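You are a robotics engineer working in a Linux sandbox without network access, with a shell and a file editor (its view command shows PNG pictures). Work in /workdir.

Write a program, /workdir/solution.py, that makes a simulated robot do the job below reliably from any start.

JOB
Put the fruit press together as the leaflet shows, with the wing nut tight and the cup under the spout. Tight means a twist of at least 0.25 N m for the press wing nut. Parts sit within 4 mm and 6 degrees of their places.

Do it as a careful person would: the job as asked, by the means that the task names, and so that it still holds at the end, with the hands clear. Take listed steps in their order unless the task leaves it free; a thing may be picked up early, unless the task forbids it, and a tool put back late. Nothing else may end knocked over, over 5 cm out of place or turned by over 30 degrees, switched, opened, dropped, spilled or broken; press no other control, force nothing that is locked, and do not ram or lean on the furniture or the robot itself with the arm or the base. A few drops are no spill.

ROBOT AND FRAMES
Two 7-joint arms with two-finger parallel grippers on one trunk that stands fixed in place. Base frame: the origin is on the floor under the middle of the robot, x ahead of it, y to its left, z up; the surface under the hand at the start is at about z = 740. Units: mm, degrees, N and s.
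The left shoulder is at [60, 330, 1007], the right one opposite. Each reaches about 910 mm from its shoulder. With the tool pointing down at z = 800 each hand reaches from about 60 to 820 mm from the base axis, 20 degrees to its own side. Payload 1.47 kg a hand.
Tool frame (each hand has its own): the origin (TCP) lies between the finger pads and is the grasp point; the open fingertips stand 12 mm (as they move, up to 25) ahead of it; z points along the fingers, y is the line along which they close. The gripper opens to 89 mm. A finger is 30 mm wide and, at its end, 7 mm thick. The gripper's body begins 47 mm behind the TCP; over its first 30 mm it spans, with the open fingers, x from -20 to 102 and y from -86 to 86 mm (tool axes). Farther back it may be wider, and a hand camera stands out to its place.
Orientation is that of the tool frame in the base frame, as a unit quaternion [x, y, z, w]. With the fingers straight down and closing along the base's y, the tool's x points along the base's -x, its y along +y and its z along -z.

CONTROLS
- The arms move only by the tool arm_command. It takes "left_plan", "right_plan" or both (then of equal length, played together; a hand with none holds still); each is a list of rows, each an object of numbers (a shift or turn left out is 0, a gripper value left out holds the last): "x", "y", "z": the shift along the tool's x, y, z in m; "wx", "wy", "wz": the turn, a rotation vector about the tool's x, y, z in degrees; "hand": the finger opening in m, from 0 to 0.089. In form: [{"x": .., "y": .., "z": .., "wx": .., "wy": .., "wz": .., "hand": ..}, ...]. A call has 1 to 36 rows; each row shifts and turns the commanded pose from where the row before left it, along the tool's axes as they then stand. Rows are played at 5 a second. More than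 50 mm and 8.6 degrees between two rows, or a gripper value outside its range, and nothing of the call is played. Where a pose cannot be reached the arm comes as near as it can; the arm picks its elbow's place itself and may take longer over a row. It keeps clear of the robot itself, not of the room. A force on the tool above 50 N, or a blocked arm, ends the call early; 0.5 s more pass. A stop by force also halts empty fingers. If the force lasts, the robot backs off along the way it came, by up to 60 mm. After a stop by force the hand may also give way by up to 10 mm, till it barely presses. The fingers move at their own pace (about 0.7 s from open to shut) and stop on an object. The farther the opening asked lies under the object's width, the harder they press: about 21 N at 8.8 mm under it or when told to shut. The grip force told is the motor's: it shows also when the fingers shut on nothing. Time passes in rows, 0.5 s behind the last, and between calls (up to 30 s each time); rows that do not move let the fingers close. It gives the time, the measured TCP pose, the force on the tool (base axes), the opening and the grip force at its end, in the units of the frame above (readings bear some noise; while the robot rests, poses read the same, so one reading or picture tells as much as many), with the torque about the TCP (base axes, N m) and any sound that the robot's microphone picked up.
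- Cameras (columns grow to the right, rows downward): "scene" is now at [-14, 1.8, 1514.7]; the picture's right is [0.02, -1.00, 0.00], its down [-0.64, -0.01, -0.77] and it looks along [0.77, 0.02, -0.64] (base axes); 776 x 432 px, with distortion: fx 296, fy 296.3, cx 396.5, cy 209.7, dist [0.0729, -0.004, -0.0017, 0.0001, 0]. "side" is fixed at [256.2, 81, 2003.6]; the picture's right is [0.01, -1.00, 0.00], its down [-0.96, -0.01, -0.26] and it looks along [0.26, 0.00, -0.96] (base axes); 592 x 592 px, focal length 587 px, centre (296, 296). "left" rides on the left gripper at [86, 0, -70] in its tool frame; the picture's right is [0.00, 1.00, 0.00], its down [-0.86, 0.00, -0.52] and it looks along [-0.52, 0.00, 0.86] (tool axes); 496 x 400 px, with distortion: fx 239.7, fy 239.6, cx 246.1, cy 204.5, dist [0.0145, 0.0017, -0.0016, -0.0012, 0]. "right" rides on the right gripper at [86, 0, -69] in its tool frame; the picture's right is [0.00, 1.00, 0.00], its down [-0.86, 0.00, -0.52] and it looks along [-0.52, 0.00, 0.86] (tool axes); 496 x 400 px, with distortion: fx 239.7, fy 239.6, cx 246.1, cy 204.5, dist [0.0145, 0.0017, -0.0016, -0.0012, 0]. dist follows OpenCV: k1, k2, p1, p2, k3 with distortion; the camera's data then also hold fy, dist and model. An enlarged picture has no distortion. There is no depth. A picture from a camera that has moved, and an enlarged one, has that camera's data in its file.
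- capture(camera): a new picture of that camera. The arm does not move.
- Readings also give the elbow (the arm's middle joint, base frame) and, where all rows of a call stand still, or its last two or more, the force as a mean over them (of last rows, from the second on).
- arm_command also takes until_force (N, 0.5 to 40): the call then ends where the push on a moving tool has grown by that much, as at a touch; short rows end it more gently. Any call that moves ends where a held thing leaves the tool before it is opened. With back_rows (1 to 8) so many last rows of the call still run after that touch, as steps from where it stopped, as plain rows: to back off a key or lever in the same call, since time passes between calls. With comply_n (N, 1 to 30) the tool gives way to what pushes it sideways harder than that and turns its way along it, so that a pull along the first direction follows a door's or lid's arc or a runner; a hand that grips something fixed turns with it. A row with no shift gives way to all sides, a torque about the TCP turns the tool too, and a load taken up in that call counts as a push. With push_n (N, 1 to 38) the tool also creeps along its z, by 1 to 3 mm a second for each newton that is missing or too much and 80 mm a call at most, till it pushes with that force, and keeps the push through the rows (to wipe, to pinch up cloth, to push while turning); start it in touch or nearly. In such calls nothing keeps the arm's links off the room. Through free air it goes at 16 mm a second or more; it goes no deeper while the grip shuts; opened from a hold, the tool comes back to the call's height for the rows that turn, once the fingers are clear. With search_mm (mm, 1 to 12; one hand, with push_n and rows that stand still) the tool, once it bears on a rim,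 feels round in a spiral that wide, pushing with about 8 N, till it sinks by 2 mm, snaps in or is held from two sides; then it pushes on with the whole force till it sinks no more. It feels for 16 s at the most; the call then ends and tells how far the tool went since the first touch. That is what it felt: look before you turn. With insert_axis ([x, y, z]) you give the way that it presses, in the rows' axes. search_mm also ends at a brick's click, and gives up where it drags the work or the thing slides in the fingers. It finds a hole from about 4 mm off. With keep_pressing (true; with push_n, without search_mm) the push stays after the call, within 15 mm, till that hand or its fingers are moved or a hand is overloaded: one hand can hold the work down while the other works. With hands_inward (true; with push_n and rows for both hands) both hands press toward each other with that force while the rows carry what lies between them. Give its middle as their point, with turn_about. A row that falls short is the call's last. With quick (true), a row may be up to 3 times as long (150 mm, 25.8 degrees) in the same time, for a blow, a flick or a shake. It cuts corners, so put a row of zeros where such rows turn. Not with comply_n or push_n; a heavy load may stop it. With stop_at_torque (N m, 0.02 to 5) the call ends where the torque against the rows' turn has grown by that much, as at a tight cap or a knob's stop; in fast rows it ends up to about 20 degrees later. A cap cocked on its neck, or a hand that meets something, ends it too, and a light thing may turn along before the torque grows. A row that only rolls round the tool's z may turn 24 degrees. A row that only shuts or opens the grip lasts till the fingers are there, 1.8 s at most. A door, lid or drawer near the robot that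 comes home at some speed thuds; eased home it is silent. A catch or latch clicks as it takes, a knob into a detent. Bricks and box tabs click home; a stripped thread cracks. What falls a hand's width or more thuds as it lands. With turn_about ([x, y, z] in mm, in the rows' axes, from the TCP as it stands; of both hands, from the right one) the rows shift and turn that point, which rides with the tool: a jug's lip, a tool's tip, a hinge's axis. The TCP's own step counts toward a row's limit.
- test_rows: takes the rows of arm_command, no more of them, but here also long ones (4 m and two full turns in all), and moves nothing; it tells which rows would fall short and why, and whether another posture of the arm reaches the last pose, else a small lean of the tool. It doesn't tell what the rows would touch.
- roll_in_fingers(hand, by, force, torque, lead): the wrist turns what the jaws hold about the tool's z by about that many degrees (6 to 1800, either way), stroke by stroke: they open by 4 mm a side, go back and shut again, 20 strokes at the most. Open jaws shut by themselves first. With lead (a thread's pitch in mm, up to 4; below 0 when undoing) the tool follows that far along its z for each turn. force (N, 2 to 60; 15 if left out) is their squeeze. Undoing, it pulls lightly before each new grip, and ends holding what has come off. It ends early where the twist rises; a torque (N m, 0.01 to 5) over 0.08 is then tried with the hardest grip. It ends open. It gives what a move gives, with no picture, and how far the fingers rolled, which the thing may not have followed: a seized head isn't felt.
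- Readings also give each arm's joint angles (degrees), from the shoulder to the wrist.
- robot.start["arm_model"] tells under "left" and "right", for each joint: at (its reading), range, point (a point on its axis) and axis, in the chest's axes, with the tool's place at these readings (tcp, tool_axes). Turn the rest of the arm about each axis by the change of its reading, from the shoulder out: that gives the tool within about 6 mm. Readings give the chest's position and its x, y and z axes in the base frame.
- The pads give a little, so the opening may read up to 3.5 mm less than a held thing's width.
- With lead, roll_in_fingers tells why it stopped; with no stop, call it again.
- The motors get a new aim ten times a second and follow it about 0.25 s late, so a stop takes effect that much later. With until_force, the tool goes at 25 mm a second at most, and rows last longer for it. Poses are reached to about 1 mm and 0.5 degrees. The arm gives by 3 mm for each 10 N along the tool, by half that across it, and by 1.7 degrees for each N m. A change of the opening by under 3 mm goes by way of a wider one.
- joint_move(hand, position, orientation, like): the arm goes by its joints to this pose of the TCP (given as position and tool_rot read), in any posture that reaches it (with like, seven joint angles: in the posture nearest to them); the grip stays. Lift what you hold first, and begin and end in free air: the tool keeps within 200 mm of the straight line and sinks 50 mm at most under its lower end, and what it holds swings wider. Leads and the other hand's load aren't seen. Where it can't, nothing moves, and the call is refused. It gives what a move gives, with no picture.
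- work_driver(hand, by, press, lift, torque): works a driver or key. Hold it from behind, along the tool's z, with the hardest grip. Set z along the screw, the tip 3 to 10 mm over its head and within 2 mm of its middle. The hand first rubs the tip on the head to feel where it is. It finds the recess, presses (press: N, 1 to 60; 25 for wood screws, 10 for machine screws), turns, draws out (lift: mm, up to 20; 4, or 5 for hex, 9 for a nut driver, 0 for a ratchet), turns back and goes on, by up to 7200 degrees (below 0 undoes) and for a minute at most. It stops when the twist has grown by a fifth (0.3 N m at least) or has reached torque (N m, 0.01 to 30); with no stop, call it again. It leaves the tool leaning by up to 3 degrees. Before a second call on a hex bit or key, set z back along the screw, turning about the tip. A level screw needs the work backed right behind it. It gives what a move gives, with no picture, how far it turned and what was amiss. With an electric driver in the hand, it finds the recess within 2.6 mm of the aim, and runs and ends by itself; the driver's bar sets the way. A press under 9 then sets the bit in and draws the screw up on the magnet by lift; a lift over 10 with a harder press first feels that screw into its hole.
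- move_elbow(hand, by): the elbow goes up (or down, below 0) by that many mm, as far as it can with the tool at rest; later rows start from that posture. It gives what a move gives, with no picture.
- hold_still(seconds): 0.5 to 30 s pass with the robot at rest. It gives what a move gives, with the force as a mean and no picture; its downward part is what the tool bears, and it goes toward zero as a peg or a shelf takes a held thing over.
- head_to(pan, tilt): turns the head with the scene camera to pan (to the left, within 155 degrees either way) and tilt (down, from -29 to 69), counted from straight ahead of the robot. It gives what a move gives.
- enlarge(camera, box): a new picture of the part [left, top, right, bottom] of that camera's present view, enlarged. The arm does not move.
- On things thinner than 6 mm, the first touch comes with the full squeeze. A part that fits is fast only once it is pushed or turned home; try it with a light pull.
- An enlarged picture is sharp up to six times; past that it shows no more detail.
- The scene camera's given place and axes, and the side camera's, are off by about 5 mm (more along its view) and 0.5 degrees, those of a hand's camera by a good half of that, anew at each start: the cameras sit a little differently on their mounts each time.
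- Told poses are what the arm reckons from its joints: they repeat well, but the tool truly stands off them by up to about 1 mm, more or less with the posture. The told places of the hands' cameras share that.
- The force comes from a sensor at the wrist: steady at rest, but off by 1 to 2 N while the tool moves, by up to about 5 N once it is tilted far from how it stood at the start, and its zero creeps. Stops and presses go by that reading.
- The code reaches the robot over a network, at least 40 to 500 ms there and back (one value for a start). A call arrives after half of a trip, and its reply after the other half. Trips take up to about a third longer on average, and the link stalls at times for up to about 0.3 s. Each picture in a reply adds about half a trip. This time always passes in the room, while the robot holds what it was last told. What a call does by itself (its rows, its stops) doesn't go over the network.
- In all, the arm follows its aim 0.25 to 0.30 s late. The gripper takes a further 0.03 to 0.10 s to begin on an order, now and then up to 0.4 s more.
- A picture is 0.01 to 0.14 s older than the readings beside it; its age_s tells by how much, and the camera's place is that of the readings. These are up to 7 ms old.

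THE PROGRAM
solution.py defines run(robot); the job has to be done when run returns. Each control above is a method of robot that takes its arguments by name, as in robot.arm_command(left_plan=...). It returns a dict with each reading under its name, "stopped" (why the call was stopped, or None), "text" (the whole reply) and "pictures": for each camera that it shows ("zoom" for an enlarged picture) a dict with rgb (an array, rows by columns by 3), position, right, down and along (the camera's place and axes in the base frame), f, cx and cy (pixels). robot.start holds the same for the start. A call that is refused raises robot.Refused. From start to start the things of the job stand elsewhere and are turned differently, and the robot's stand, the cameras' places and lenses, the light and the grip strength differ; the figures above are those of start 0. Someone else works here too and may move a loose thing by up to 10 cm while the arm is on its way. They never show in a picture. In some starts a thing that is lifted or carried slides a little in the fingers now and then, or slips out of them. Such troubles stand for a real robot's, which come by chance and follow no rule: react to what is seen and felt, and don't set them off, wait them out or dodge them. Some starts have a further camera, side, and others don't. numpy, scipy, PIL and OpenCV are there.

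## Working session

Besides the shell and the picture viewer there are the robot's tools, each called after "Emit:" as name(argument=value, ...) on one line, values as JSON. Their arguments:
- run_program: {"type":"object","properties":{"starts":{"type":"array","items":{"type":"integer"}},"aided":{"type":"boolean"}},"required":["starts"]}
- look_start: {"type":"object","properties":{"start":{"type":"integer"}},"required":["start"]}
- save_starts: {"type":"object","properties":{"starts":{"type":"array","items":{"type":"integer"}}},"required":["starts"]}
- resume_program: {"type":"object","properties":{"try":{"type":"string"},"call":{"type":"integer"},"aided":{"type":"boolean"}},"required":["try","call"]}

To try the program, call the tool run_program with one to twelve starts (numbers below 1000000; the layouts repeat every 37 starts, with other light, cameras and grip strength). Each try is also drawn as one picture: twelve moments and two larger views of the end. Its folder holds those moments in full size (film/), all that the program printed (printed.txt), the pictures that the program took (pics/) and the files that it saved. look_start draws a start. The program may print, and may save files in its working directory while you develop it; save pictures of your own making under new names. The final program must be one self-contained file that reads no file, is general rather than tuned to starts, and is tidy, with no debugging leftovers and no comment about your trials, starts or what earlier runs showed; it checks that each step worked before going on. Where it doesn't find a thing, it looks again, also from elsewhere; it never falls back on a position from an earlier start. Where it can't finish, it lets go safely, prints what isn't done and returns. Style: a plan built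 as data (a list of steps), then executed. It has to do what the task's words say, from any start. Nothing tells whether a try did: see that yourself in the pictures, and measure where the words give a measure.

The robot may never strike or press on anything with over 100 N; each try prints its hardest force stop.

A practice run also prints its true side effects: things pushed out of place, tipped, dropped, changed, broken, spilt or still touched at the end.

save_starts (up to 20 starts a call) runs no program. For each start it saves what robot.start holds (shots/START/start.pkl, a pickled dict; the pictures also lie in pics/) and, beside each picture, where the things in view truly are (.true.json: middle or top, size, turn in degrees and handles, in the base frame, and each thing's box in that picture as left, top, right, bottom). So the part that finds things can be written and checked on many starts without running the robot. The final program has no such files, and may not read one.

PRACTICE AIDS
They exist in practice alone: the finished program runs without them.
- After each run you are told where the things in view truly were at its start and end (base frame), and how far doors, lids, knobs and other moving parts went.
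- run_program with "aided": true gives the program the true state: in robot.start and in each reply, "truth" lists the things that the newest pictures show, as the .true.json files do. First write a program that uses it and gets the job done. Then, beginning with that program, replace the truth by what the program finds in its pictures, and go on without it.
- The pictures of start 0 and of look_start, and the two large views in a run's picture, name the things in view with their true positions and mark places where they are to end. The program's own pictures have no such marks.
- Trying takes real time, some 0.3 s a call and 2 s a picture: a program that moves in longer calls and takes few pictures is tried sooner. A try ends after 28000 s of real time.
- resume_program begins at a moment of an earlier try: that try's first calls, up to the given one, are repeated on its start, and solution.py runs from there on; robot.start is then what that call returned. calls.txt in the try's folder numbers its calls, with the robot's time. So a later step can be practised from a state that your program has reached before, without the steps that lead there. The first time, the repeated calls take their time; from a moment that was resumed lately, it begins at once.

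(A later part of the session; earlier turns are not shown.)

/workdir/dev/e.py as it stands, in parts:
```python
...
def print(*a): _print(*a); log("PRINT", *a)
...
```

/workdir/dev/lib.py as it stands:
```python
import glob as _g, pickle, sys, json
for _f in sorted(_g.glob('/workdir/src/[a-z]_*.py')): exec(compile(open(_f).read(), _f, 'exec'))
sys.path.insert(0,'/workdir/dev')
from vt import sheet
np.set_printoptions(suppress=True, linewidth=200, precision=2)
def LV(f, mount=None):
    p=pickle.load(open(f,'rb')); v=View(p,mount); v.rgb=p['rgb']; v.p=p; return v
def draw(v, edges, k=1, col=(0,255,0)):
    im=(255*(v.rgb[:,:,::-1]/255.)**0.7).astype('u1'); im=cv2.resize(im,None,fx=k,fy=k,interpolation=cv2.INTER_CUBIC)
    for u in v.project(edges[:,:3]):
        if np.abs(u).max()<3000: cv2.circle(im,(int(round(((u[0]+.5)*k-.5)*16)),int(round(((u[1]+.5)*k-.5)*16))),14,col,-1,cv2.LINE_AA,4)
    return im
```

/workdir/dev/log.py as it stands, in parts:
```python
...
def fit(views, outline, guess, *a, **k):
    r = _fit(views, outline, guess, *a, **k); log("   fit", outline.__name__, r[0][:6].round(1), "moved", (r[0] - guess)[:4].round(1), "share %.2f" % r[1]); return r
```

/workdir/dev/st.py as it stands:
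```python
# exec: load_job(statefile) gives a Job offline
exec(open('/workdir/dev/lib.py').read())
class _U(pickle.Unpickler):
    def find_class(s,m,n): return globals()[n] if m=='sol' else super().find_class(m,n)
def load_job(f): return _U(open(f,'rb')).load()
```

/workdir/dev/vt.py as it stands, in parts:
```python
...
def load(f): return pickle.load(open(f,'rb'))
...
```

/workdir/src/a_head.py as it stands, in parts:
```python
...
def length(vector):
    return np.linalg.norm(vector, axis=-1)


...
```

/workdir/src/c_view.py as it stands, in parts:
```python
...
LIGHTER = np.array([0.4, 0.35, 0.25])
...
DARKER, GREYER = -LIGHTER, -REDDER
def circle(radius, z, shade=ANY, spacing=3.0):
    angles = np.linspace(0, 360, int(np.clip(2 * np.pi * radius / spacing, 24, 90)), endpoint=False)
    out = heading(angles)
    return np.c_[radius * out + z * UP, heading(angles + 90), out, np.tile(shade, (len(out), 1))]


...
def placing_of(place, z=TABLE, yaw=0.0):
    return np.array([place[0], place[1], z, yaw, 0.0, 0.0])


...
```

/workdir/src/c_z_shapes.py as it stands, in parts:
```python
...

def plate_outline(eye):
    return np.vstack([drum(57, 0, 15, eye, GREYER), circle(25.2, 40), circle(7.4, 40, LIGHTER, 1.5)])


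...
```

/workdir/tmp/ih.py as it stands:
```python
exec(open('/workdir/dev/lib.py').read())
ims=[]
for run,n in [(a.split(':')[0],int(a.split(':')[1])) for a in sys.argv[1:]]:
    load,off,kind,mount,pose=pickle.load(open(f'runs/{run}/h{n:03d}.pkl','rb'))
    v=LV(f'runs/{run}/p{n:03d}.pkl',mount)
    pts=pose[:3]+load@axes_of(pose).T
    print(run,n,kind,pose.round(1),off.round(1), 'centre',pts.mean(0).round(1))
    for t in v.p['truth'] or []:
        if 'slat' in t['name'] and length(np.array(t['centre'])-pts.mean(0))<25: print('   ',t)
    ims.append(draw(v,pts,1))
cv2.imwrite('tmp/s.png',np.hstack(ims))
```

```bash
cd /workdir && f(){ sed -e "s/{'camera': '\([a-z]*\)'.*/\1/" -e 's/  */ /g' -e 's/_outline//' -e "s/{'until_f': \([0-9]*\)}/u\1/" -e 's/; the commanded.*//' -e "s/{'stop_at': 0.3}/T/" -e 's/the torque grew by the amount asked/TQ/' | cut -c1-150; }; for s in 0 9 12; do echo "--- $s"; grep -A200 "== tighten" runs/021_start$s/log.txt | grep -B3 -A7 -m1 "torque grew" | f; done; echo; grep -A400 "== tighten" runs/021_start9/log.txt | grep -A42 -m1 "PRINT" | f | tail -36; echo; grep -A30 "== fit the hoop" runs/021_start0/log.txt | f
```

```text
--- 0
 #352 t805 l n15 T p[618.9, 168.0, 993.1] e[-106.4 -0.2 -0.1] F[0.1, 0.7, -0.2] M[-0.14, 0.03, 0.03] w46.0 
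 #353 t808 l n12 p[618.8, 168.1, 1035.5] e[96.9 0.1 -0.1] F[-0.2, 0.5, 0.4] M[-0.09, -0.03, 0.01] w45.6 
 #354 t811 l n5 u6 p[618.6, 168.2, 993.2] e[96.8 0.1 -0.1] F[0.0, 0.6, 0.7] M[-0.1, 0.0, 0.01] w45.6 
 #355 t814 l n15 T p[618.7, 169.2, 992.4] e[-26.6 0.1 0.3] F[0.2, 0.8, 0.4] M[-0.12, 0.03, 0.0] w45.6 row 11: TQ
 #356 t815 l n4 p[618.6, 169.1, 992.3] e[-31.8 -0.1 0.1] F[0.0, 0.6, 0.4] M[-0.1, 0.0, 0.0] w45.6 
 #357 t816 l n4 p[618.7, 168.9, 992.3] e[-36.3 -0.1 0.1] F[0.7, 0.3, 0.5] M[-0.1, 0.02, 0.35] w48.0 
 #358 t818 l n4 p[619.1, 169.1, 992.1] e[-39.3 -0.3 0.2] F[3.3, -1.2, 0.5] M[-0.13, -0.07, 1.46] w50.0 
 #359 t819 l n9 p[618.8, 169.0, 991.9] e[-32.2 -0.2 0.1] F[0.0, 0.4, 0.5] M[-0.08, 0.01, 0.01] w45.6 row 3: the held thing left the tool
PRINT tighten the wing nut: the left hand did not arrive: stopped in row 3 (left hand): the held thing left the tool
 #360 t822 l n8 p[618.9, 168.3, 1034.4] e[-18.5 -0.3 0.1] F[0.0, 0.9, 0.4] M[-0.15, 0.01, 0.01] w45.6 
 #361 t824 l n5 u6 p[618.7, 168.5, 993.1] e[-18.5 -0.1 0. ] F[-0.2, 0.5, 0.5] M[-0.09, -0.01, 0.01] w45.6 
--- 9
 #394 t1044 r n15 T p[673.7, -0.4, 993.4] e[-62.1 -0.1 9.2] F[0.1, -0.5, 0.2] M[-0.05, 0.02, 0.0] w45.6 
 #395 t1047 r n12 p[673.9, -0.5, 1035.6] e[140.8 3.6 -8.3] F[-0.1, 0.2, 0.2] M[-0.05, -0.01, -0.03] w45.6 
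 #396 t1050 r n5 u6 p[674.0, -0.5, 993.2] e[140.7 3.5 -8.3] F[0.0, -0.1, 0.1] M[0.0, 0.0, 0.0] w45.6 
 #397 t1054 r n15 T p[674.5, -2.4, 992.6] e[-43. -3. 8.7] F[0.0, -0.1, -0.1] M[0.0, 0.01, -0.02] w45.6 row 15: TQ
 #398 t1055 r n4 p[674.7, -1.5, 993.4] e[-48.2 -2.2 8.8] F[0.0, -0.1, 0.0] M[0.01, -0.01, -0.02] w45.6 
 #399 t1057 r n4 p[673.9, -2.1, 993.2] e[-53.3 -1.4 9. ] F[0.1, -0.7, -0.3] M[-0.05, 0.01, 0.0] w45.6 
 #400 t1059 r n4 p[674.3, -2.6, 992.8] e[-57.1 -1. 9. ] F[0.7, -2.0, 0.7] M[-0.36, 0.19, 0.71] w48.8 
 #401 t1061 r n4 p[674.3, -2.5, 992.7] e[-60.4 -1.1 8.6] F[-0.6, -3.8, 0.1] M[-0.74, -0.26, 1.63] w49.6 
 #402 t1062 r n10 p[672.8, 0.3, 993.0] e[-51.3 -1.6 8.4] F[-0.1, -0.5, 0.2] M[-0.03, 0.0, -0.01] w45.6 row 4: the held thing left the tool
PRINT tighten the wing nut: the right hand did not arrive: stopped in row 4 (right hand): the held thing left the tool
 #403 t1071 r n36 p[674.5, -1.2, 1035.4] e[139.1 3.2 -8.4] F[-0.1, 0.2, 0.2] M[-0.06, -0.01, -0.02] w45.6 
--- 12
 #303 t748 l n15 T p[459.9, 310.0, 992.6] e[-93.1 -0.1 0.1] F[0.7, -0.2, -0.3] M[0.01, 0.09, 0.01] w46.4 
 #304 t751 l n12 p[459.9, 309.6, 1034.3] e[110.1 0. 0. ] F[0.6, 0.2, -0.6] M[-0.05, 0.08, 0.01] w46.4 
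 #305 t753 l n5 u6 p[459.4, 309.7, 993.3] e[110. 0. 0.] F[0.4, 0.0, -0.5] M[-0.04, 0.05, 0.02] w46.4 
 #306 t756 l n15 T p[459.6, 310.1, 993.3] e[-14. -0. -0.1] F[0.5, 0.4, -0.2] M[-0.06, 0.07, 0.01] w45.2 row 11: TQ
 #307 t758 l n4 p[459.3, 309.0, 993.4] e[-19.5 0.1 -0. ] F[0.3, 0.0, -0.5] M[-0.03, 0.04, 0.01] w45.2 
 #308 t759 l n4 p[459.3, 309.2, 993.5] e[-24.2 0.1 -0. ] F[0.1, 0.2, -0.2] M[-0.03, 0.02, 0.02] w45.2 
 #309 t761 l n4 p[459.6, 309.9, 992.8] e[-28. 0.1 -0. ] F[2.6, 0.1, -0.2] M[-0.14, 0.16, 0.94] w48.4 
 #310 t762 l n9 p[459.6, 309.9, 992.9] e[-18.6 0.1 -0. ] F[0.3, -0.2, -0.6] M[0.0, 0.04, 0.01] w45.2 row 3: the held thing left the tool
PRINT tighten the wing nut: the left hand did not arrive: stopped in row 3 (left hand): the held thing left the tool
 #311 t763 l n3 p[459.2, 309.4, 1035.3] e[-6.1 -0.1 0.1] F[0.6, 0.2, -0.6] M[-0.05, 0.1, 0.01] w45.2 
 #312 t766 l n5 u6 p[459.3, 309.2, 992.6] e[-6.1 0. 0.1] F[0.4, 0.1, -0.2] M[-0.04, 0.05, 0.02] w45.2 

 #409 t1082 r n10 p[673.9, -2.0, 991.1] e[113.8 -0.5 -8.7] F[-0.2, -1.4, -0.6] M[-0.04, -0.01, 0.02] w46.0 row 3: the held thing left the tool
PRINT tighten the wing nut: the right hand did not arrive: stopped in row 3 (right hand): the held thing left the tool
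 #410 t1086 r n7 p[519.1, -85.3, 1131.8] e[113.9 -0.1 -0.2] F[0.4, 0.2, 0.2] M[-0.04, 0.04, -0.02] w45.6 
 #411 joint_move {'hand': 'right', 'position': [187.0, -602.0, 1200.0]}
 #412 head_to {'pan': -0.0, 'tilt': 55.0}
 #413 capture scene
 #414 enlarge scene
 #415 enlarge scene
 #416 joint_move {'hand': 'right', 'position': [518.0, -84.0, 1130.0]}
 #417 t1103 r n7 p[673.8, -0.7, 1035.4] e[128.5 1.7 -9. ] F[0.3, 0.0, 0.2] M[0.0, 0.03, -0.02] w45.6 
 #418 t1106 r n5 u6 p[673.9, -1.2, 993.4] e[128.5 1.7 -8.8] F[0.0, 0.1, 0.0] M[-0.02, -0.01, -0.01] w45.6 
 #419 t1108 r n14 T p[673.8, -4.9, 992.1] e[107.6 -1.3 -8.3] F[0.2, -0.1, -0.1] M[0.03, 0.0, 0.0] w45.6 row 4: TQ
 #420 t1110 r n4 p[674.3, -5.8, 991.9] e[103.1 -1.8 -8.5] F[0.0, -2.7, 0.1] M[-0.17, 0.09, 0.38] w47.5 
 #421 t1111 r n4 p[673.8, -5.1, 991.7] e[100.6 -1.4 -7.8] F[2.6, -1.3, -0.1] M[-0.78, -0.29, 1.53] w50.4 
 #422 t1113 r n10 p[673.7, -4.1, 993.5] e[109.1 -0.6 -8. ] F[-0.2, 0.0, -0.1] M[-0.03, -0.04, -0.02] w45.6 row 4: the held thing left the tool
PRINT tighten the wing nut: the right hand did not arrive: stopped in row 4 (right hand): the held thing left the tool
 #423 t1116 r n7 p[519.7, -87.8, 1129.3] e[109.4 -0.2 -0.1] F[0.2, 0.1, 0.3] M[-0.01, 0.01, -0.01] w45.6 
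 #424 joint_move {'hand': 'right', 'position': [187.0, -602.0, 1200.0]}
 #425 head_to {'pan': -0.0, 'tilt': 55.0}
 #426 capture scene
 #427 enlarge scene
 #428 enlarge scene
 #429 joint_move {'hand': 'right', 'position': [518.0, -84.0, 1130.0]}
 #430 t1135 r n7 p[674.7, -0.6, 1034.7] e[121.1 0.4 -8.9] F[0.0, 0.1, -0.1] M[-0.03, -0.01, -0.02] w45.6 
 #431 t1137 r n5 u6 p[673.8, -0.6, 1017.4] e[121.1 0.4 -9.1] F[-0.3, -0.2, 0.8] M[-0.03, 0.04, -0.01] w45.6 row 4: TOUCH 
 #432 t1138 r n2 p[673.9, -0.8, 1035.4] e[121.1 0.4 -9.1] F[0.0, 0.4, 0.0] M[-0.06, -0.01, -0.03] w45.6 
 #433 t1144 r n21 p[673.9, -0.9, 1035.1] e[31.1 -9.1 -0.7] F[-0.3, 0.1, 0.1] M[-0.03, -0.04, -0.02] w45.6 
 #434 t1146 r n5 u6 p[673.7, -1.0, 1015.0] e[31.2 -9.4 -1. ] F[-0.6, 0.0, 0.9] M[-0.03, -0.03, -0.03] w45.6 row 4: TOUCH 
 #435 t1148 r n2 p[674.0, -1.3, 1035.2] e[31.1 -9.1 -0.6] F[-0.1, 0.3, 0.3] M[-0.05, -0.02, -0.02] w45.6 
 #436 t1153 r n21 p[674.1, -1.0, 1034.7] e[121. 0.3 -9. ] F[0.0, 0.2, 0.0] M[-0.03, 0.01, -0.02] w45.6 
 #437 t1156 r n5 u6 p[673.5, -0.9, 1017.4] e[121. 0.2 -9. ] F[-0.2, -0.2, 0.8] M[-0.05, 0.03, 0.0] w45.6 row 4: TOUCH 
 #438 t1157 r n2 p[673.7, -0.9, 1034.7] e[121. 0.2 -9.2] F[0.4, 0.2, 0.0] M[-0.04, 0.06, -0.03] w45.6 
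 #439 t1163 r n21 p[674.1, -1.0, 1035.1] e[31.3 -8.8 -0.6] F[0.2, 0.1, -0.2] M[-0.03, 0.02, -0.01] w45.6 
 #440 t1165 r n5 u6 p[673.8, -0.2, 1015.0] e[31.3 -8.8 -0.8] F[0.7, 0.4, 0.9] M[-0.03, -0.04, 0.01] w45.6 row 4: TOUCH 
 #441 t1166 r n2 p[673.7, -0.5, 1034.3] e[31.4 -8.9 -0.7] F[0.1, 0.1, -0.3] M[-0.01, 0.01, -0.02] w45.6 
 #442 t1172 r n21 p[674.3, -1.1, 1035.4] e[120.7 0. -9. ] F[-0.1, 0.1, 0.0] M[-0.03, -0.02, -0.02] w45.6 

== fit the hoop over the slats
 #250 t548 l n6 p[538.0, 127.0, 1130.7] e[-30.3 -0.2 0.1] F[0.2, 0.7, 0.0] M[-0.1, 0.03, 0.0] w19.2 
 #251 joint_move {'hand': 'left', 'position': [187.0, 602.0, 1200.0]}
 #252 joint_move {'hand': 'right', 'position': [580.0, -329.0, 1130.0]}
 #253 t555 r n8 p[721.6, -328.7, 898.6] e[-50.1 -0.2 -0.1] F[0.2, -0.5, -0.5] M[0.06, 0.03, -0.01] w71.6 
 #254 enlarge right
 fit hoop [ 715.9 -323.5 740. 0. 0. 0. ] moved [-2.9 0.1 0. 0. ] share 0.77
 #255 t557 r n5 p[660.5, -366.1, 793.4] e[-49.7 20.1 0.4] F[0.6, -0.6, -0.6] M[0.13, 0.08, 0.0] w50.4 
 #256 capture right
 fit hoop [ 716.7 -323. 740. 0. 0. 0. ] moved [0.7 0.5 0. 0. ] share 0.53
 #257 t559 r n5 u4 p[660.6, -365.7, 770.7] e[-49.9 20.3 -0. ] F[0.9, -1.0, -0.8] M[0.19, 0.14, 0.01] w50.4 
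 #258 t560 r n1 p[660.7, -366.4, 771.1] e[-50.1 20.3 -0.3] F[0.6, -2.3, 0.5] M[0.14, 0.17, -0.02] w26.4 
 #259 t562 r n3 p[660.8, -366.6, 815.5] e[-50. 20.1 -0.4] F[1.2, -0.3, -3.2] M[-0.04, 0.28, 0.03] w26.4 
 #260 t567 r n20 p[549.5, 184.8, 1023.0] e[-99.7 20.9 0.1] F[0.2, -0.9, -3.5] M[0.24, 0.19, 0.02] w26.4 
 #261 enlarge right
 INHAND hoop spacer block [ 0.2 0.9 -98.9] tilt 0
 #262 t571 r n16 u10 p[550.4, 184.9, 961.7] e[-100.2 20.6 0.4] F[0.6, -1.2, -2.4] M[0.26, 0.23, 0.05] w26.4 row 16: TOUCH 
 #263 t573 r n4 u10 p[549.9, 184.5, 961.6] e[-100.1 20.7 0.5] F[0.4, -1.2, -2.0] M[0.32, 0.18, 0.03] w26.4 row 4: TOUCH 
 #264 t590 r n2 {'push_n': 10, 'search_': 7} p[555.3, 185.3, 961.2] e[-100.1 20.9 0.4] F[1.0, 1.3, 4.9] M[0.31, 0.21, 0.05] w26.4 ['the right tool wen
 #265 t592 r n3 u10 p[556.0, 186.6, 960.7] e[-99.8 21.7 0.8] F[0.2, -1.2, -1.7] M[0.32, 0.17, 0.06] w26.8 row 3: TOUCH 
 #266 t593 r n3 u10 p[556.9, 186.5, 960.7] e[-99.5 21.8 1.2] F[0.4, -0.8, -1.0] M[0.31, 0.2, 0.07] w26.8 row 3: TOUCH 
 #267 t595 r n8 p[555.5, 185.6, 1024.6] e[-99.4 21.1 0.7] F[1.0, -1.1, -3.6] M[0.26, 0.28, 0.06] w26.8 
PRINT fit the hoop over the slats: the hoop does not go home
 #268 t600 r n20 p[666.2, -369.1, 813.7] e[-49.9 20.2 0.6] F[0.9, -0.9, -3.2] M[0.06, 0.25, 0.02] w26.8 
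 #269 t602 r n2 u10 p[664.8, -372.0, 816.0] e[-50.1 20.4 -0.1] F[0.9, -1.2, -3.3] M[0.11, 0.26, 0.0] w26.8 
 #270 enlarge right
 INHAND hoop press slat [-393.6 196.7 80.4] tilt 0
 #271 t605 r n10 u3 p[665.5, -372.2, 770.5] e[-49.9 20.5 0.4] F[0.3, -1.1, -2.3] M[0.15, 0.08, -0.02] w26.4 row 10: TOUCH 
 #272 t606 r n1 p[665.1, -372.0, 770.2] e[-49.9 20.5 0.4] F[1.0, -1.6, -1.0] M[0.28, 0.15, -0.01] w47.2 
 #273 t607 r n2 p[664.9, -371.7, 795.9] e[-49.9 20.3 0.3] F[0.9, -1.2, -1.1] M[0.23, 0.14, 0.0] w47.2 
 #274 t609 r n5 p[720.0, -328.4, 898.1] e[-50.1 0. 0.1] F[0.7, -1.0, -1.4] M[0.14, 0.09, 0.0] w47.2 
```

View /workdir/runs/021_start0/film.png

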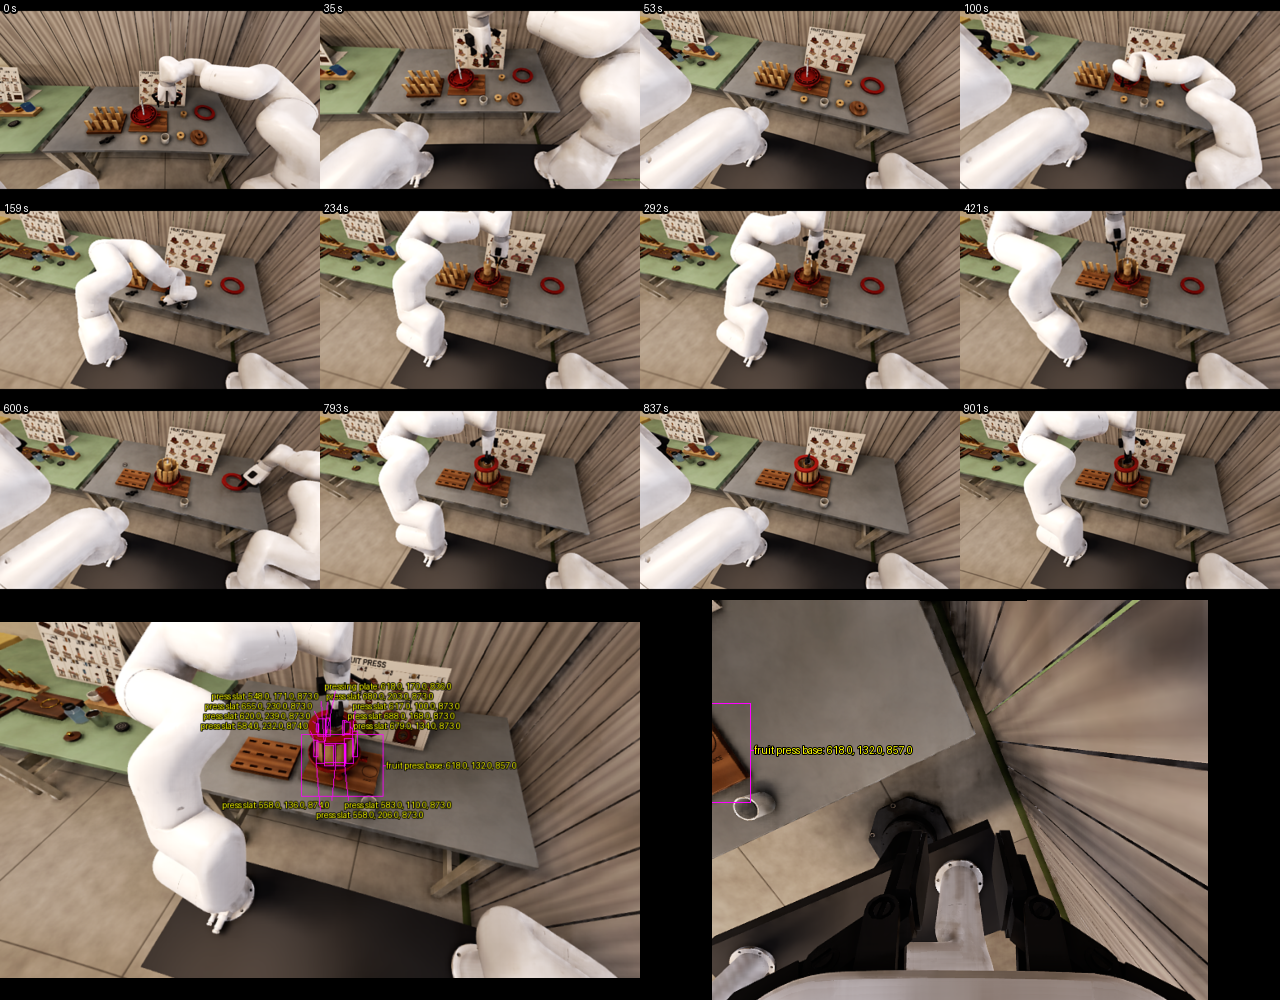

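```bash
cd /workdir && f(){ sed -e "s/{'camera': '\([a-z]*\)'.*/\1/" -e 's/  */ /g' -e 's/_outline//' -e "s/{'until_f': \([0-9]*\)}/u\1/" -e 's/; the commanded.*//' -e "s/{'stop_at': 0.3}/T/" | cut -c1-150; }; grep -A44 "== fit the hoop" runs/021_start0/log.txt | tail -14 | f;  for s in 5 9 12; do echo; grep -A22 "== fit the hoop" runs/021_start$s/log.txt | grep -B3 -A5 INHAND | f; done; grep -h "INHAND hoop" -B1 runs/021_start*/log.txt | grep -o "#[0-9]*"; python3 tmp/ih.py 021_start0:261 021_start0:282
```

```text
 #275 enlarge right
 fit hoop [ 713.7 -321.2 740. 0. 0. 0. ] moved [-3.1 0.4 0. 0. ] share 0.76
 #276 t611 r n5 p[666.3, -373.4, 792.1] e[-40. 20.4 0.1] F[0.6, -1.2, -0.9] M[0.21, 0.1, -0.02] w51.1 
 #277 capture right
 fit hoop [ 714.4 -320.9 740. 0. 0. 0. ] moved [0.7 0.3 0. 0. ] share 0.54
 #278 t613 r n5 u4 p[666.7, -373.5, 770.6] e[-40.1 19.9 -0.3] F[0.6, -1.4, -0.8] M[0.23, 0.1, -0.03] w51.1 
 #279 t614 r n1 p[666.9, -373.7, 770.9] e[-39.7 19.8 -0.3] F[0.6, -1.5, -1.5] M[0.14, 0.13, -0.03] w26.0 
 #280 t616 r n3 p[666.3, -373.3, 815.6] e[-39.7 19.9 -0.3] F[0.1, -0.9, -3.5] M[0.07, 0.14, -0.02] w26.0 
 #281 t621 r n20 p[548.3, 184.5, 1021.6] e[-99.6 20.1 0.3] F[0.6, -0.8, -3.6] M[0.21, 0.23, 0.04] w26.0 
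 #282 enlarge right
 INHAND hoop spacer block [ -0.1 1.8 -97.9] tilt 0
 #283 t625 r n16 u10 p[549.7, 184.9, 961.6] e[-99.9 20.1 0.3] F[0.2, -1.0, -1.9] M[0.29, 0.16, 0.05] w26.4 row 16: TOUCH 
 #284 t627 r n4 u10 p[549.4, 184.5, 961.3] e[-99.7 20.2 0.8] F[0.4, -1.4, -0.8] M[0.34, 0.22, 0.07] w26.4 row 4: TOUCH 
 #285 t639 r n2 {'push_n': 10, 'search_': 7} p[547.7, 182.1, 953.6] e[-94.3 20.2 9.4] F[-0.4, -0.6, -2.2] M[0.25, 0.09, 0.04] w26.4 row 2: it sank and

 #243 t575 r n3 p[646.8, -171.8, 812.5] e[ 9.9 -0. 0.3] F[0.4, 0.3, -2.2] M[0.12, 0.07, 0.0] w26.9 
 #244 t580 r n20 p[435.4, 173.2, 1016.7] e[100. 0.2 0.3] F[0.1, -0.6, -2.2] M[0.05, 0.19, 0.0] w26.9 
 #245 enlarge right
 INHAND hoop spacer block [ 0.1 -1. -96.3] tilt 0
 #246 t584 r n16 u10 p[436.3, 174.3, 945.6] e[100. 0. -0.2] F[-0.3, -0.7, 3.6] M[-0.09, 0.17, -0.01] w26.9 
 #247 t586 r n1 p[436.2, 174.2, 945.7] e[100.1 0. 0. ] F[0.4, 0.1, 0.0] M[-0.02, 0.05, 0.0] w36.4 
 #248 t587 r n3 p[435.4, 173.3, 1002.4] e[100.1 0. 0. ] F[-0.1, 0.0, 0.3] M[0.01, -0.01, 0.0] w36.4 
real 49
STATE 248

 #317 t825 r n3 p[726.6, -473.4, 811.1] e[-10. -0.1 -0.2] F[-0.3, -0.1, -2.4] M[-0.14, -0.02, 0.0] w25.9 
 #318 t830 r n18 p[620.4, -45.7, 1018.8] e[-50.1 0.6 0.1] F[-0.1, -0.2, -2.3] M[-0.07, 0.1, -0.02] w25.9 
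 #319 enlarge right
 INHAND hoop spacer block [ -0.2 0.5 -98.7] tilt 0
 #320 t835 r n16 u10 p[620.5, -44.5, 945.5] e[-50.1 0.3 0.4] F[-0.4, -0.3, 3.1] M[-0.17, 0.05, -0.02] w25.9 
 #321 t837 r n1 p[620.5, -44.7, 945.7] e[-50.1 0.4 0.2] F[-0.1, -0.1, 0.3] M[0.01, -0.02, -0.01] w35.5 
 #322 t838 r n3 p[619.7, -45.3, 1002.3] e[-50.1 0.4 0.2] F[-0.1, -0.2, 0.4] M[0.04, -0.02, -0.01] w35.5 
real 57
STATE 322

 #233 t567 l n3 p[638.1, -30.0, 811.2] e[-10.1 0. 0.1] F[0.9, 0.1, -2.3] M[0.11, 0.11, 0.01] w26.9 
 #234 t572 l n18 p[460.0, 379.4, 1016.9] e[0. 0. 0.] F[0.6, -0.1, -2.6] M[0.16, 0.09, 0.01] w26.9 
 #235 enlarge left
 INHAND hoop spacer block [ 1.5 0.4 -66.7] tilt 0
 #236 t577 l n16 u10 p[461.1, 379.4, 945.6] e[ 0. 0. -0.1] F[-0.4, 0.3, 4.1] M[0.15, 0.14, 0.0] w26.9 
 #237 t579 l n1 p[461.0, 379.3, 945.6] e[ 0. 0. -0.1] F[0.5, 0.0, -0.5] M[-0.02, 0.07, 0.01] w36.3 
 #238 t580 l n3 p[460.0, 379.1, 1002.3] e[-0. -0.3 0.1] F[0.5, 0.1, -0.3] M[-0.03, 0.08, 0.01] w36.3 
real 44
STATE 238
#261
#270
#282
#235
#245
#319
021_start0 261 hoop [ 549.5  184.8 1023.   -99.7   20.9    0.1] [ -2.6 -70.   31.1] centre [618.1 170.5 999.9]
021_start0 282 hoop [ 548.3  184.5 1021.6  -99.6   20.1    0.3] [ -2.5 -70.   30.9] centre [617.3 170.1 998.9]
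```

View /workdir/tmp/s.png

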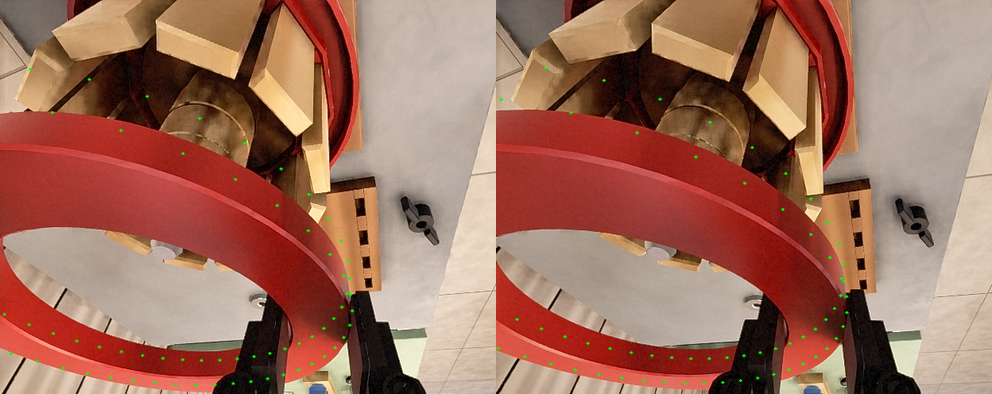

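```bash
cd /workdir; ls runs/008_start3 | head -30; ls runs/008_start3/pics | tail -12
```

```text
calls.txt
film
film.png
log.txt
p004.pkl
p005.pkl
p008.pkl
p010.pkl
p012.pkl
p015.pkl
p017.pkl
p019.pkl
p022.pkl
p023.pkl
p024.pkl
p026.pkl
p028.pkl
p030.pkl
p032.pkl
p034.pkl
p036.pkl
p043.pkl
p045.pkl
p047.pkl
p050.pkl
p052.pkl
p054.pkl
p056.pkl
p058.pkl
p060.pkl
074_zoom.json
074_zoom.png
077_zoom.json
077_zoom.png
079_zoom.json
079_zoom.png
082_zoom.json
082_zoom.png
084_zoom.json
084_zoom.png
086_zoom.json
086_zoom.png
```

```bash
cd /workdir && python3 - <<'P'
exec(open('/workdir/dev/st.py').read())
ims=[]
for n in (62,64,66):
    v=LV(f'runs/008_start3/p{n:03d}.pkl'); ims.append(cv2.resize((255*(v.rgb[:,:,::-1]/255.)**.8).astype('u1'),(480,388)))
cv2.imwrite('tmp/s.png',np.hstack(ims))
P
```

```text
(no output)
```

View /workdir/tmp/s.png

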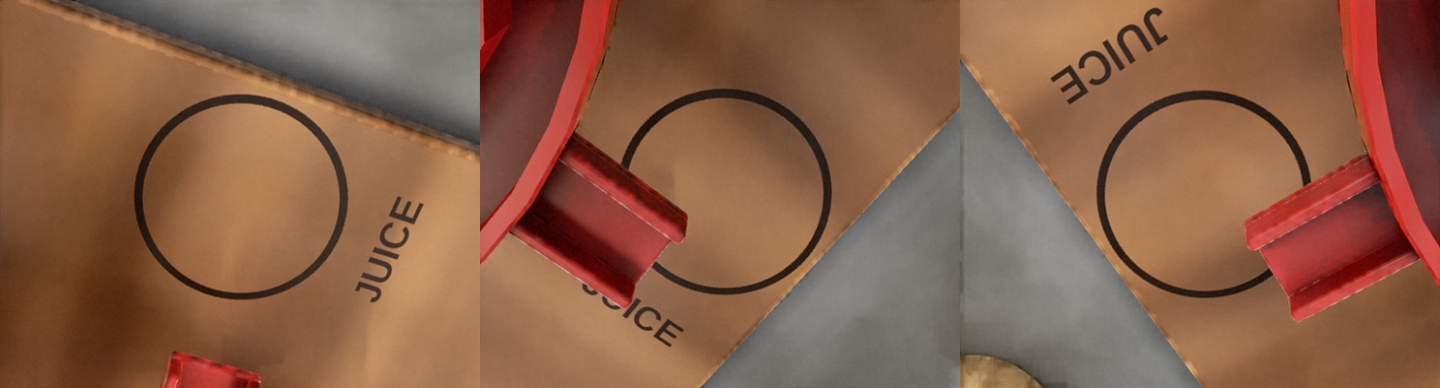

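```bash
cd /workdir && python3 - <<'P'
exec(open('/workdir/dev/st.py').read())
import glob
print([ (k, next(t['yaw'] for t in json.load(open(glob.glob(f'shots/{k}/pics/*scene.true.json')[0])) if 'base' in t['name'])) for k in range(20)] if 0 else '')
f=glob.glob('shots/3/**/*.true.json',recursive=True); print(f[:2]); print(open(f[0]).read()[:300])
V=[LV(f'runs/008_start3/p{n:03d}.pkl') for n in (62,64,66)]
v=V[0]; d=v.axes[:,2]; c=v.eye+d*(756-v.eye[2])/d[2]; print(c)
for r1,r2 in ((26,28.5),(27,29.5),(28,30.5),(27.5,30),(29,31.5),(30,32.5)):
    o=lambda e: np.vstack([circle(r1,0,DARKER),circle(r2,0,LIGHTER)])
    print(r1,r2,[ (lambda r:(r[0][:2].round(1),round(r[1],2)))(fit([v],o,placing_of(c,756),(3,3,0,0,0,0),(4,2,1))) for v in V])
P
```

```text
['shots/3/pics/000_side.true.json', 'shots/3/pics/000_scene.true.json']
{"time_s": 0.0, "things": [{"name": "fruit press base", "centre": [449.0, 78.0, 857.0], "size": [285.0, 210.0, 235.0], "yaw": -91.0, "tilt": 0, "foot_top_z": [740.0, 975.0], "box": [230, 183, 392, 336]}, {"name": "press slat", "centre": [466.0, 453.0, 803.0], "size": [29.0, 10.0, 115.0], "yaw": -89.
[434.27  12.26 756.  ]
26 28.5 [(array([434.3,  12.3]), 0.0), (array([432.7,  13.3]), np.float64(0.2)), (array([433.9,  12.7]), np.float64(0.17))]
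27 29.5 [(array([431.9,  12. ]), np.float64(0.1)), (array([433.5,  12.4]), np.float64(0.14)), (array([433.9,  12.9]), np.float64(0.1))]
28 30.5 [(array([434.3,  12.3]), 0.0), (array([434.6,  11.8]), np.float64(0.14)), (array([433.8,  12.9]), np.float64(0.15))]
27.5 30 [(array([434.3,  12.3]), 0.0), (array([433.7,  12.4]), np.float64(0.12)), (array([434.3,  12.2]), np.float64(0.16))]
29 31.5 [(array([434.3,  12.3]), 0.0), (array([434.5,  12.6]), np.float64(0.13)), (array([432.8,  11.8]), np.float64(0.16))]
30 32.5 [(array([434.3,  12.3]), 0.0), (array([434.9,  13. ]), np.float64(0.18)), (array([435.4,  11.2]), np.float64(0.16))]
```

```bash
cd /workdir && python3 - <<'P'
exec(open('/workdir/dev/st.py').read())
import glob
out=[]
for k in range(20):
    t=json.load(open(f'shots/{k}/pics/000_scene.true.json'))['things'][0]; out.append((k,int(t['centre'][0]),int(t['centre'][1]),int(t['yaw'])))
print(out)
for n in (62,64,66):
    v=LV(f'runs/008_start3/p{n:03d}.pkl')
    g=np.exp(v.image).mean(-1); m=(g<np.percentile(g,50)*0.55)&(v.image[...,0]-v.image[...,1]<.45)
    k,lab,st,_=cv2.connectedComponentsWithStats(m.astype('u1')); i=1+np.argmax(st[1:,4]); ys,xs=np.nonzero(lab==i)
    d=np.c_[(xs-v.centre[0])/v.focal[0],(ys-v.centre[1])/v.focal[1],np.ones(len(xs))]@v.axes.T; P=v.eye+d*((756-v.eye[2])/d[:,2])[:,None]
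    r=least_squares(lambda x:length(P[:,:2]-x[:2])-x[2],[*P[:,:2].mean(0),25],loss='soft_l1').x; rr=length(P[:,:2]-r[:2])
    print(n,r.round(1),np.percentile(rr,[3,97]).round(1),v.eye.round())
P
```

```text
[(0, 618, 132, -90), (1, 460, -128, -90), (2, 399, 249, -90), (3, 449, 78, -91), (4, 396, -292, 86), (5, 505, 148, -89), (6, 410, 222, -90), (7, 628, -120, -180), (8, 406, 164, -91), (9, 637, 9, 165), (10, 528, 175, -110), (11, 404, 124, -90), (12, 460, 273, -90), (13, 440, 275, -93), (14, 407, 37, -99), (15, 491, -12, -101), (16, 494, 170, -88), (17, 512, 292, -96), (18, 636, 25, -166), (19, 516, 146, -91)]
62 [450.2 -30.3  30.2] [29.2 31.2] [ 475. -111.  969.]
64 [448.4 -25.6  30.2] [29.1 31.3] [517.  24. 970.]
66 [444.2 -29.2  30.2] [29.1 31.2] [375.  18. 969.]
```

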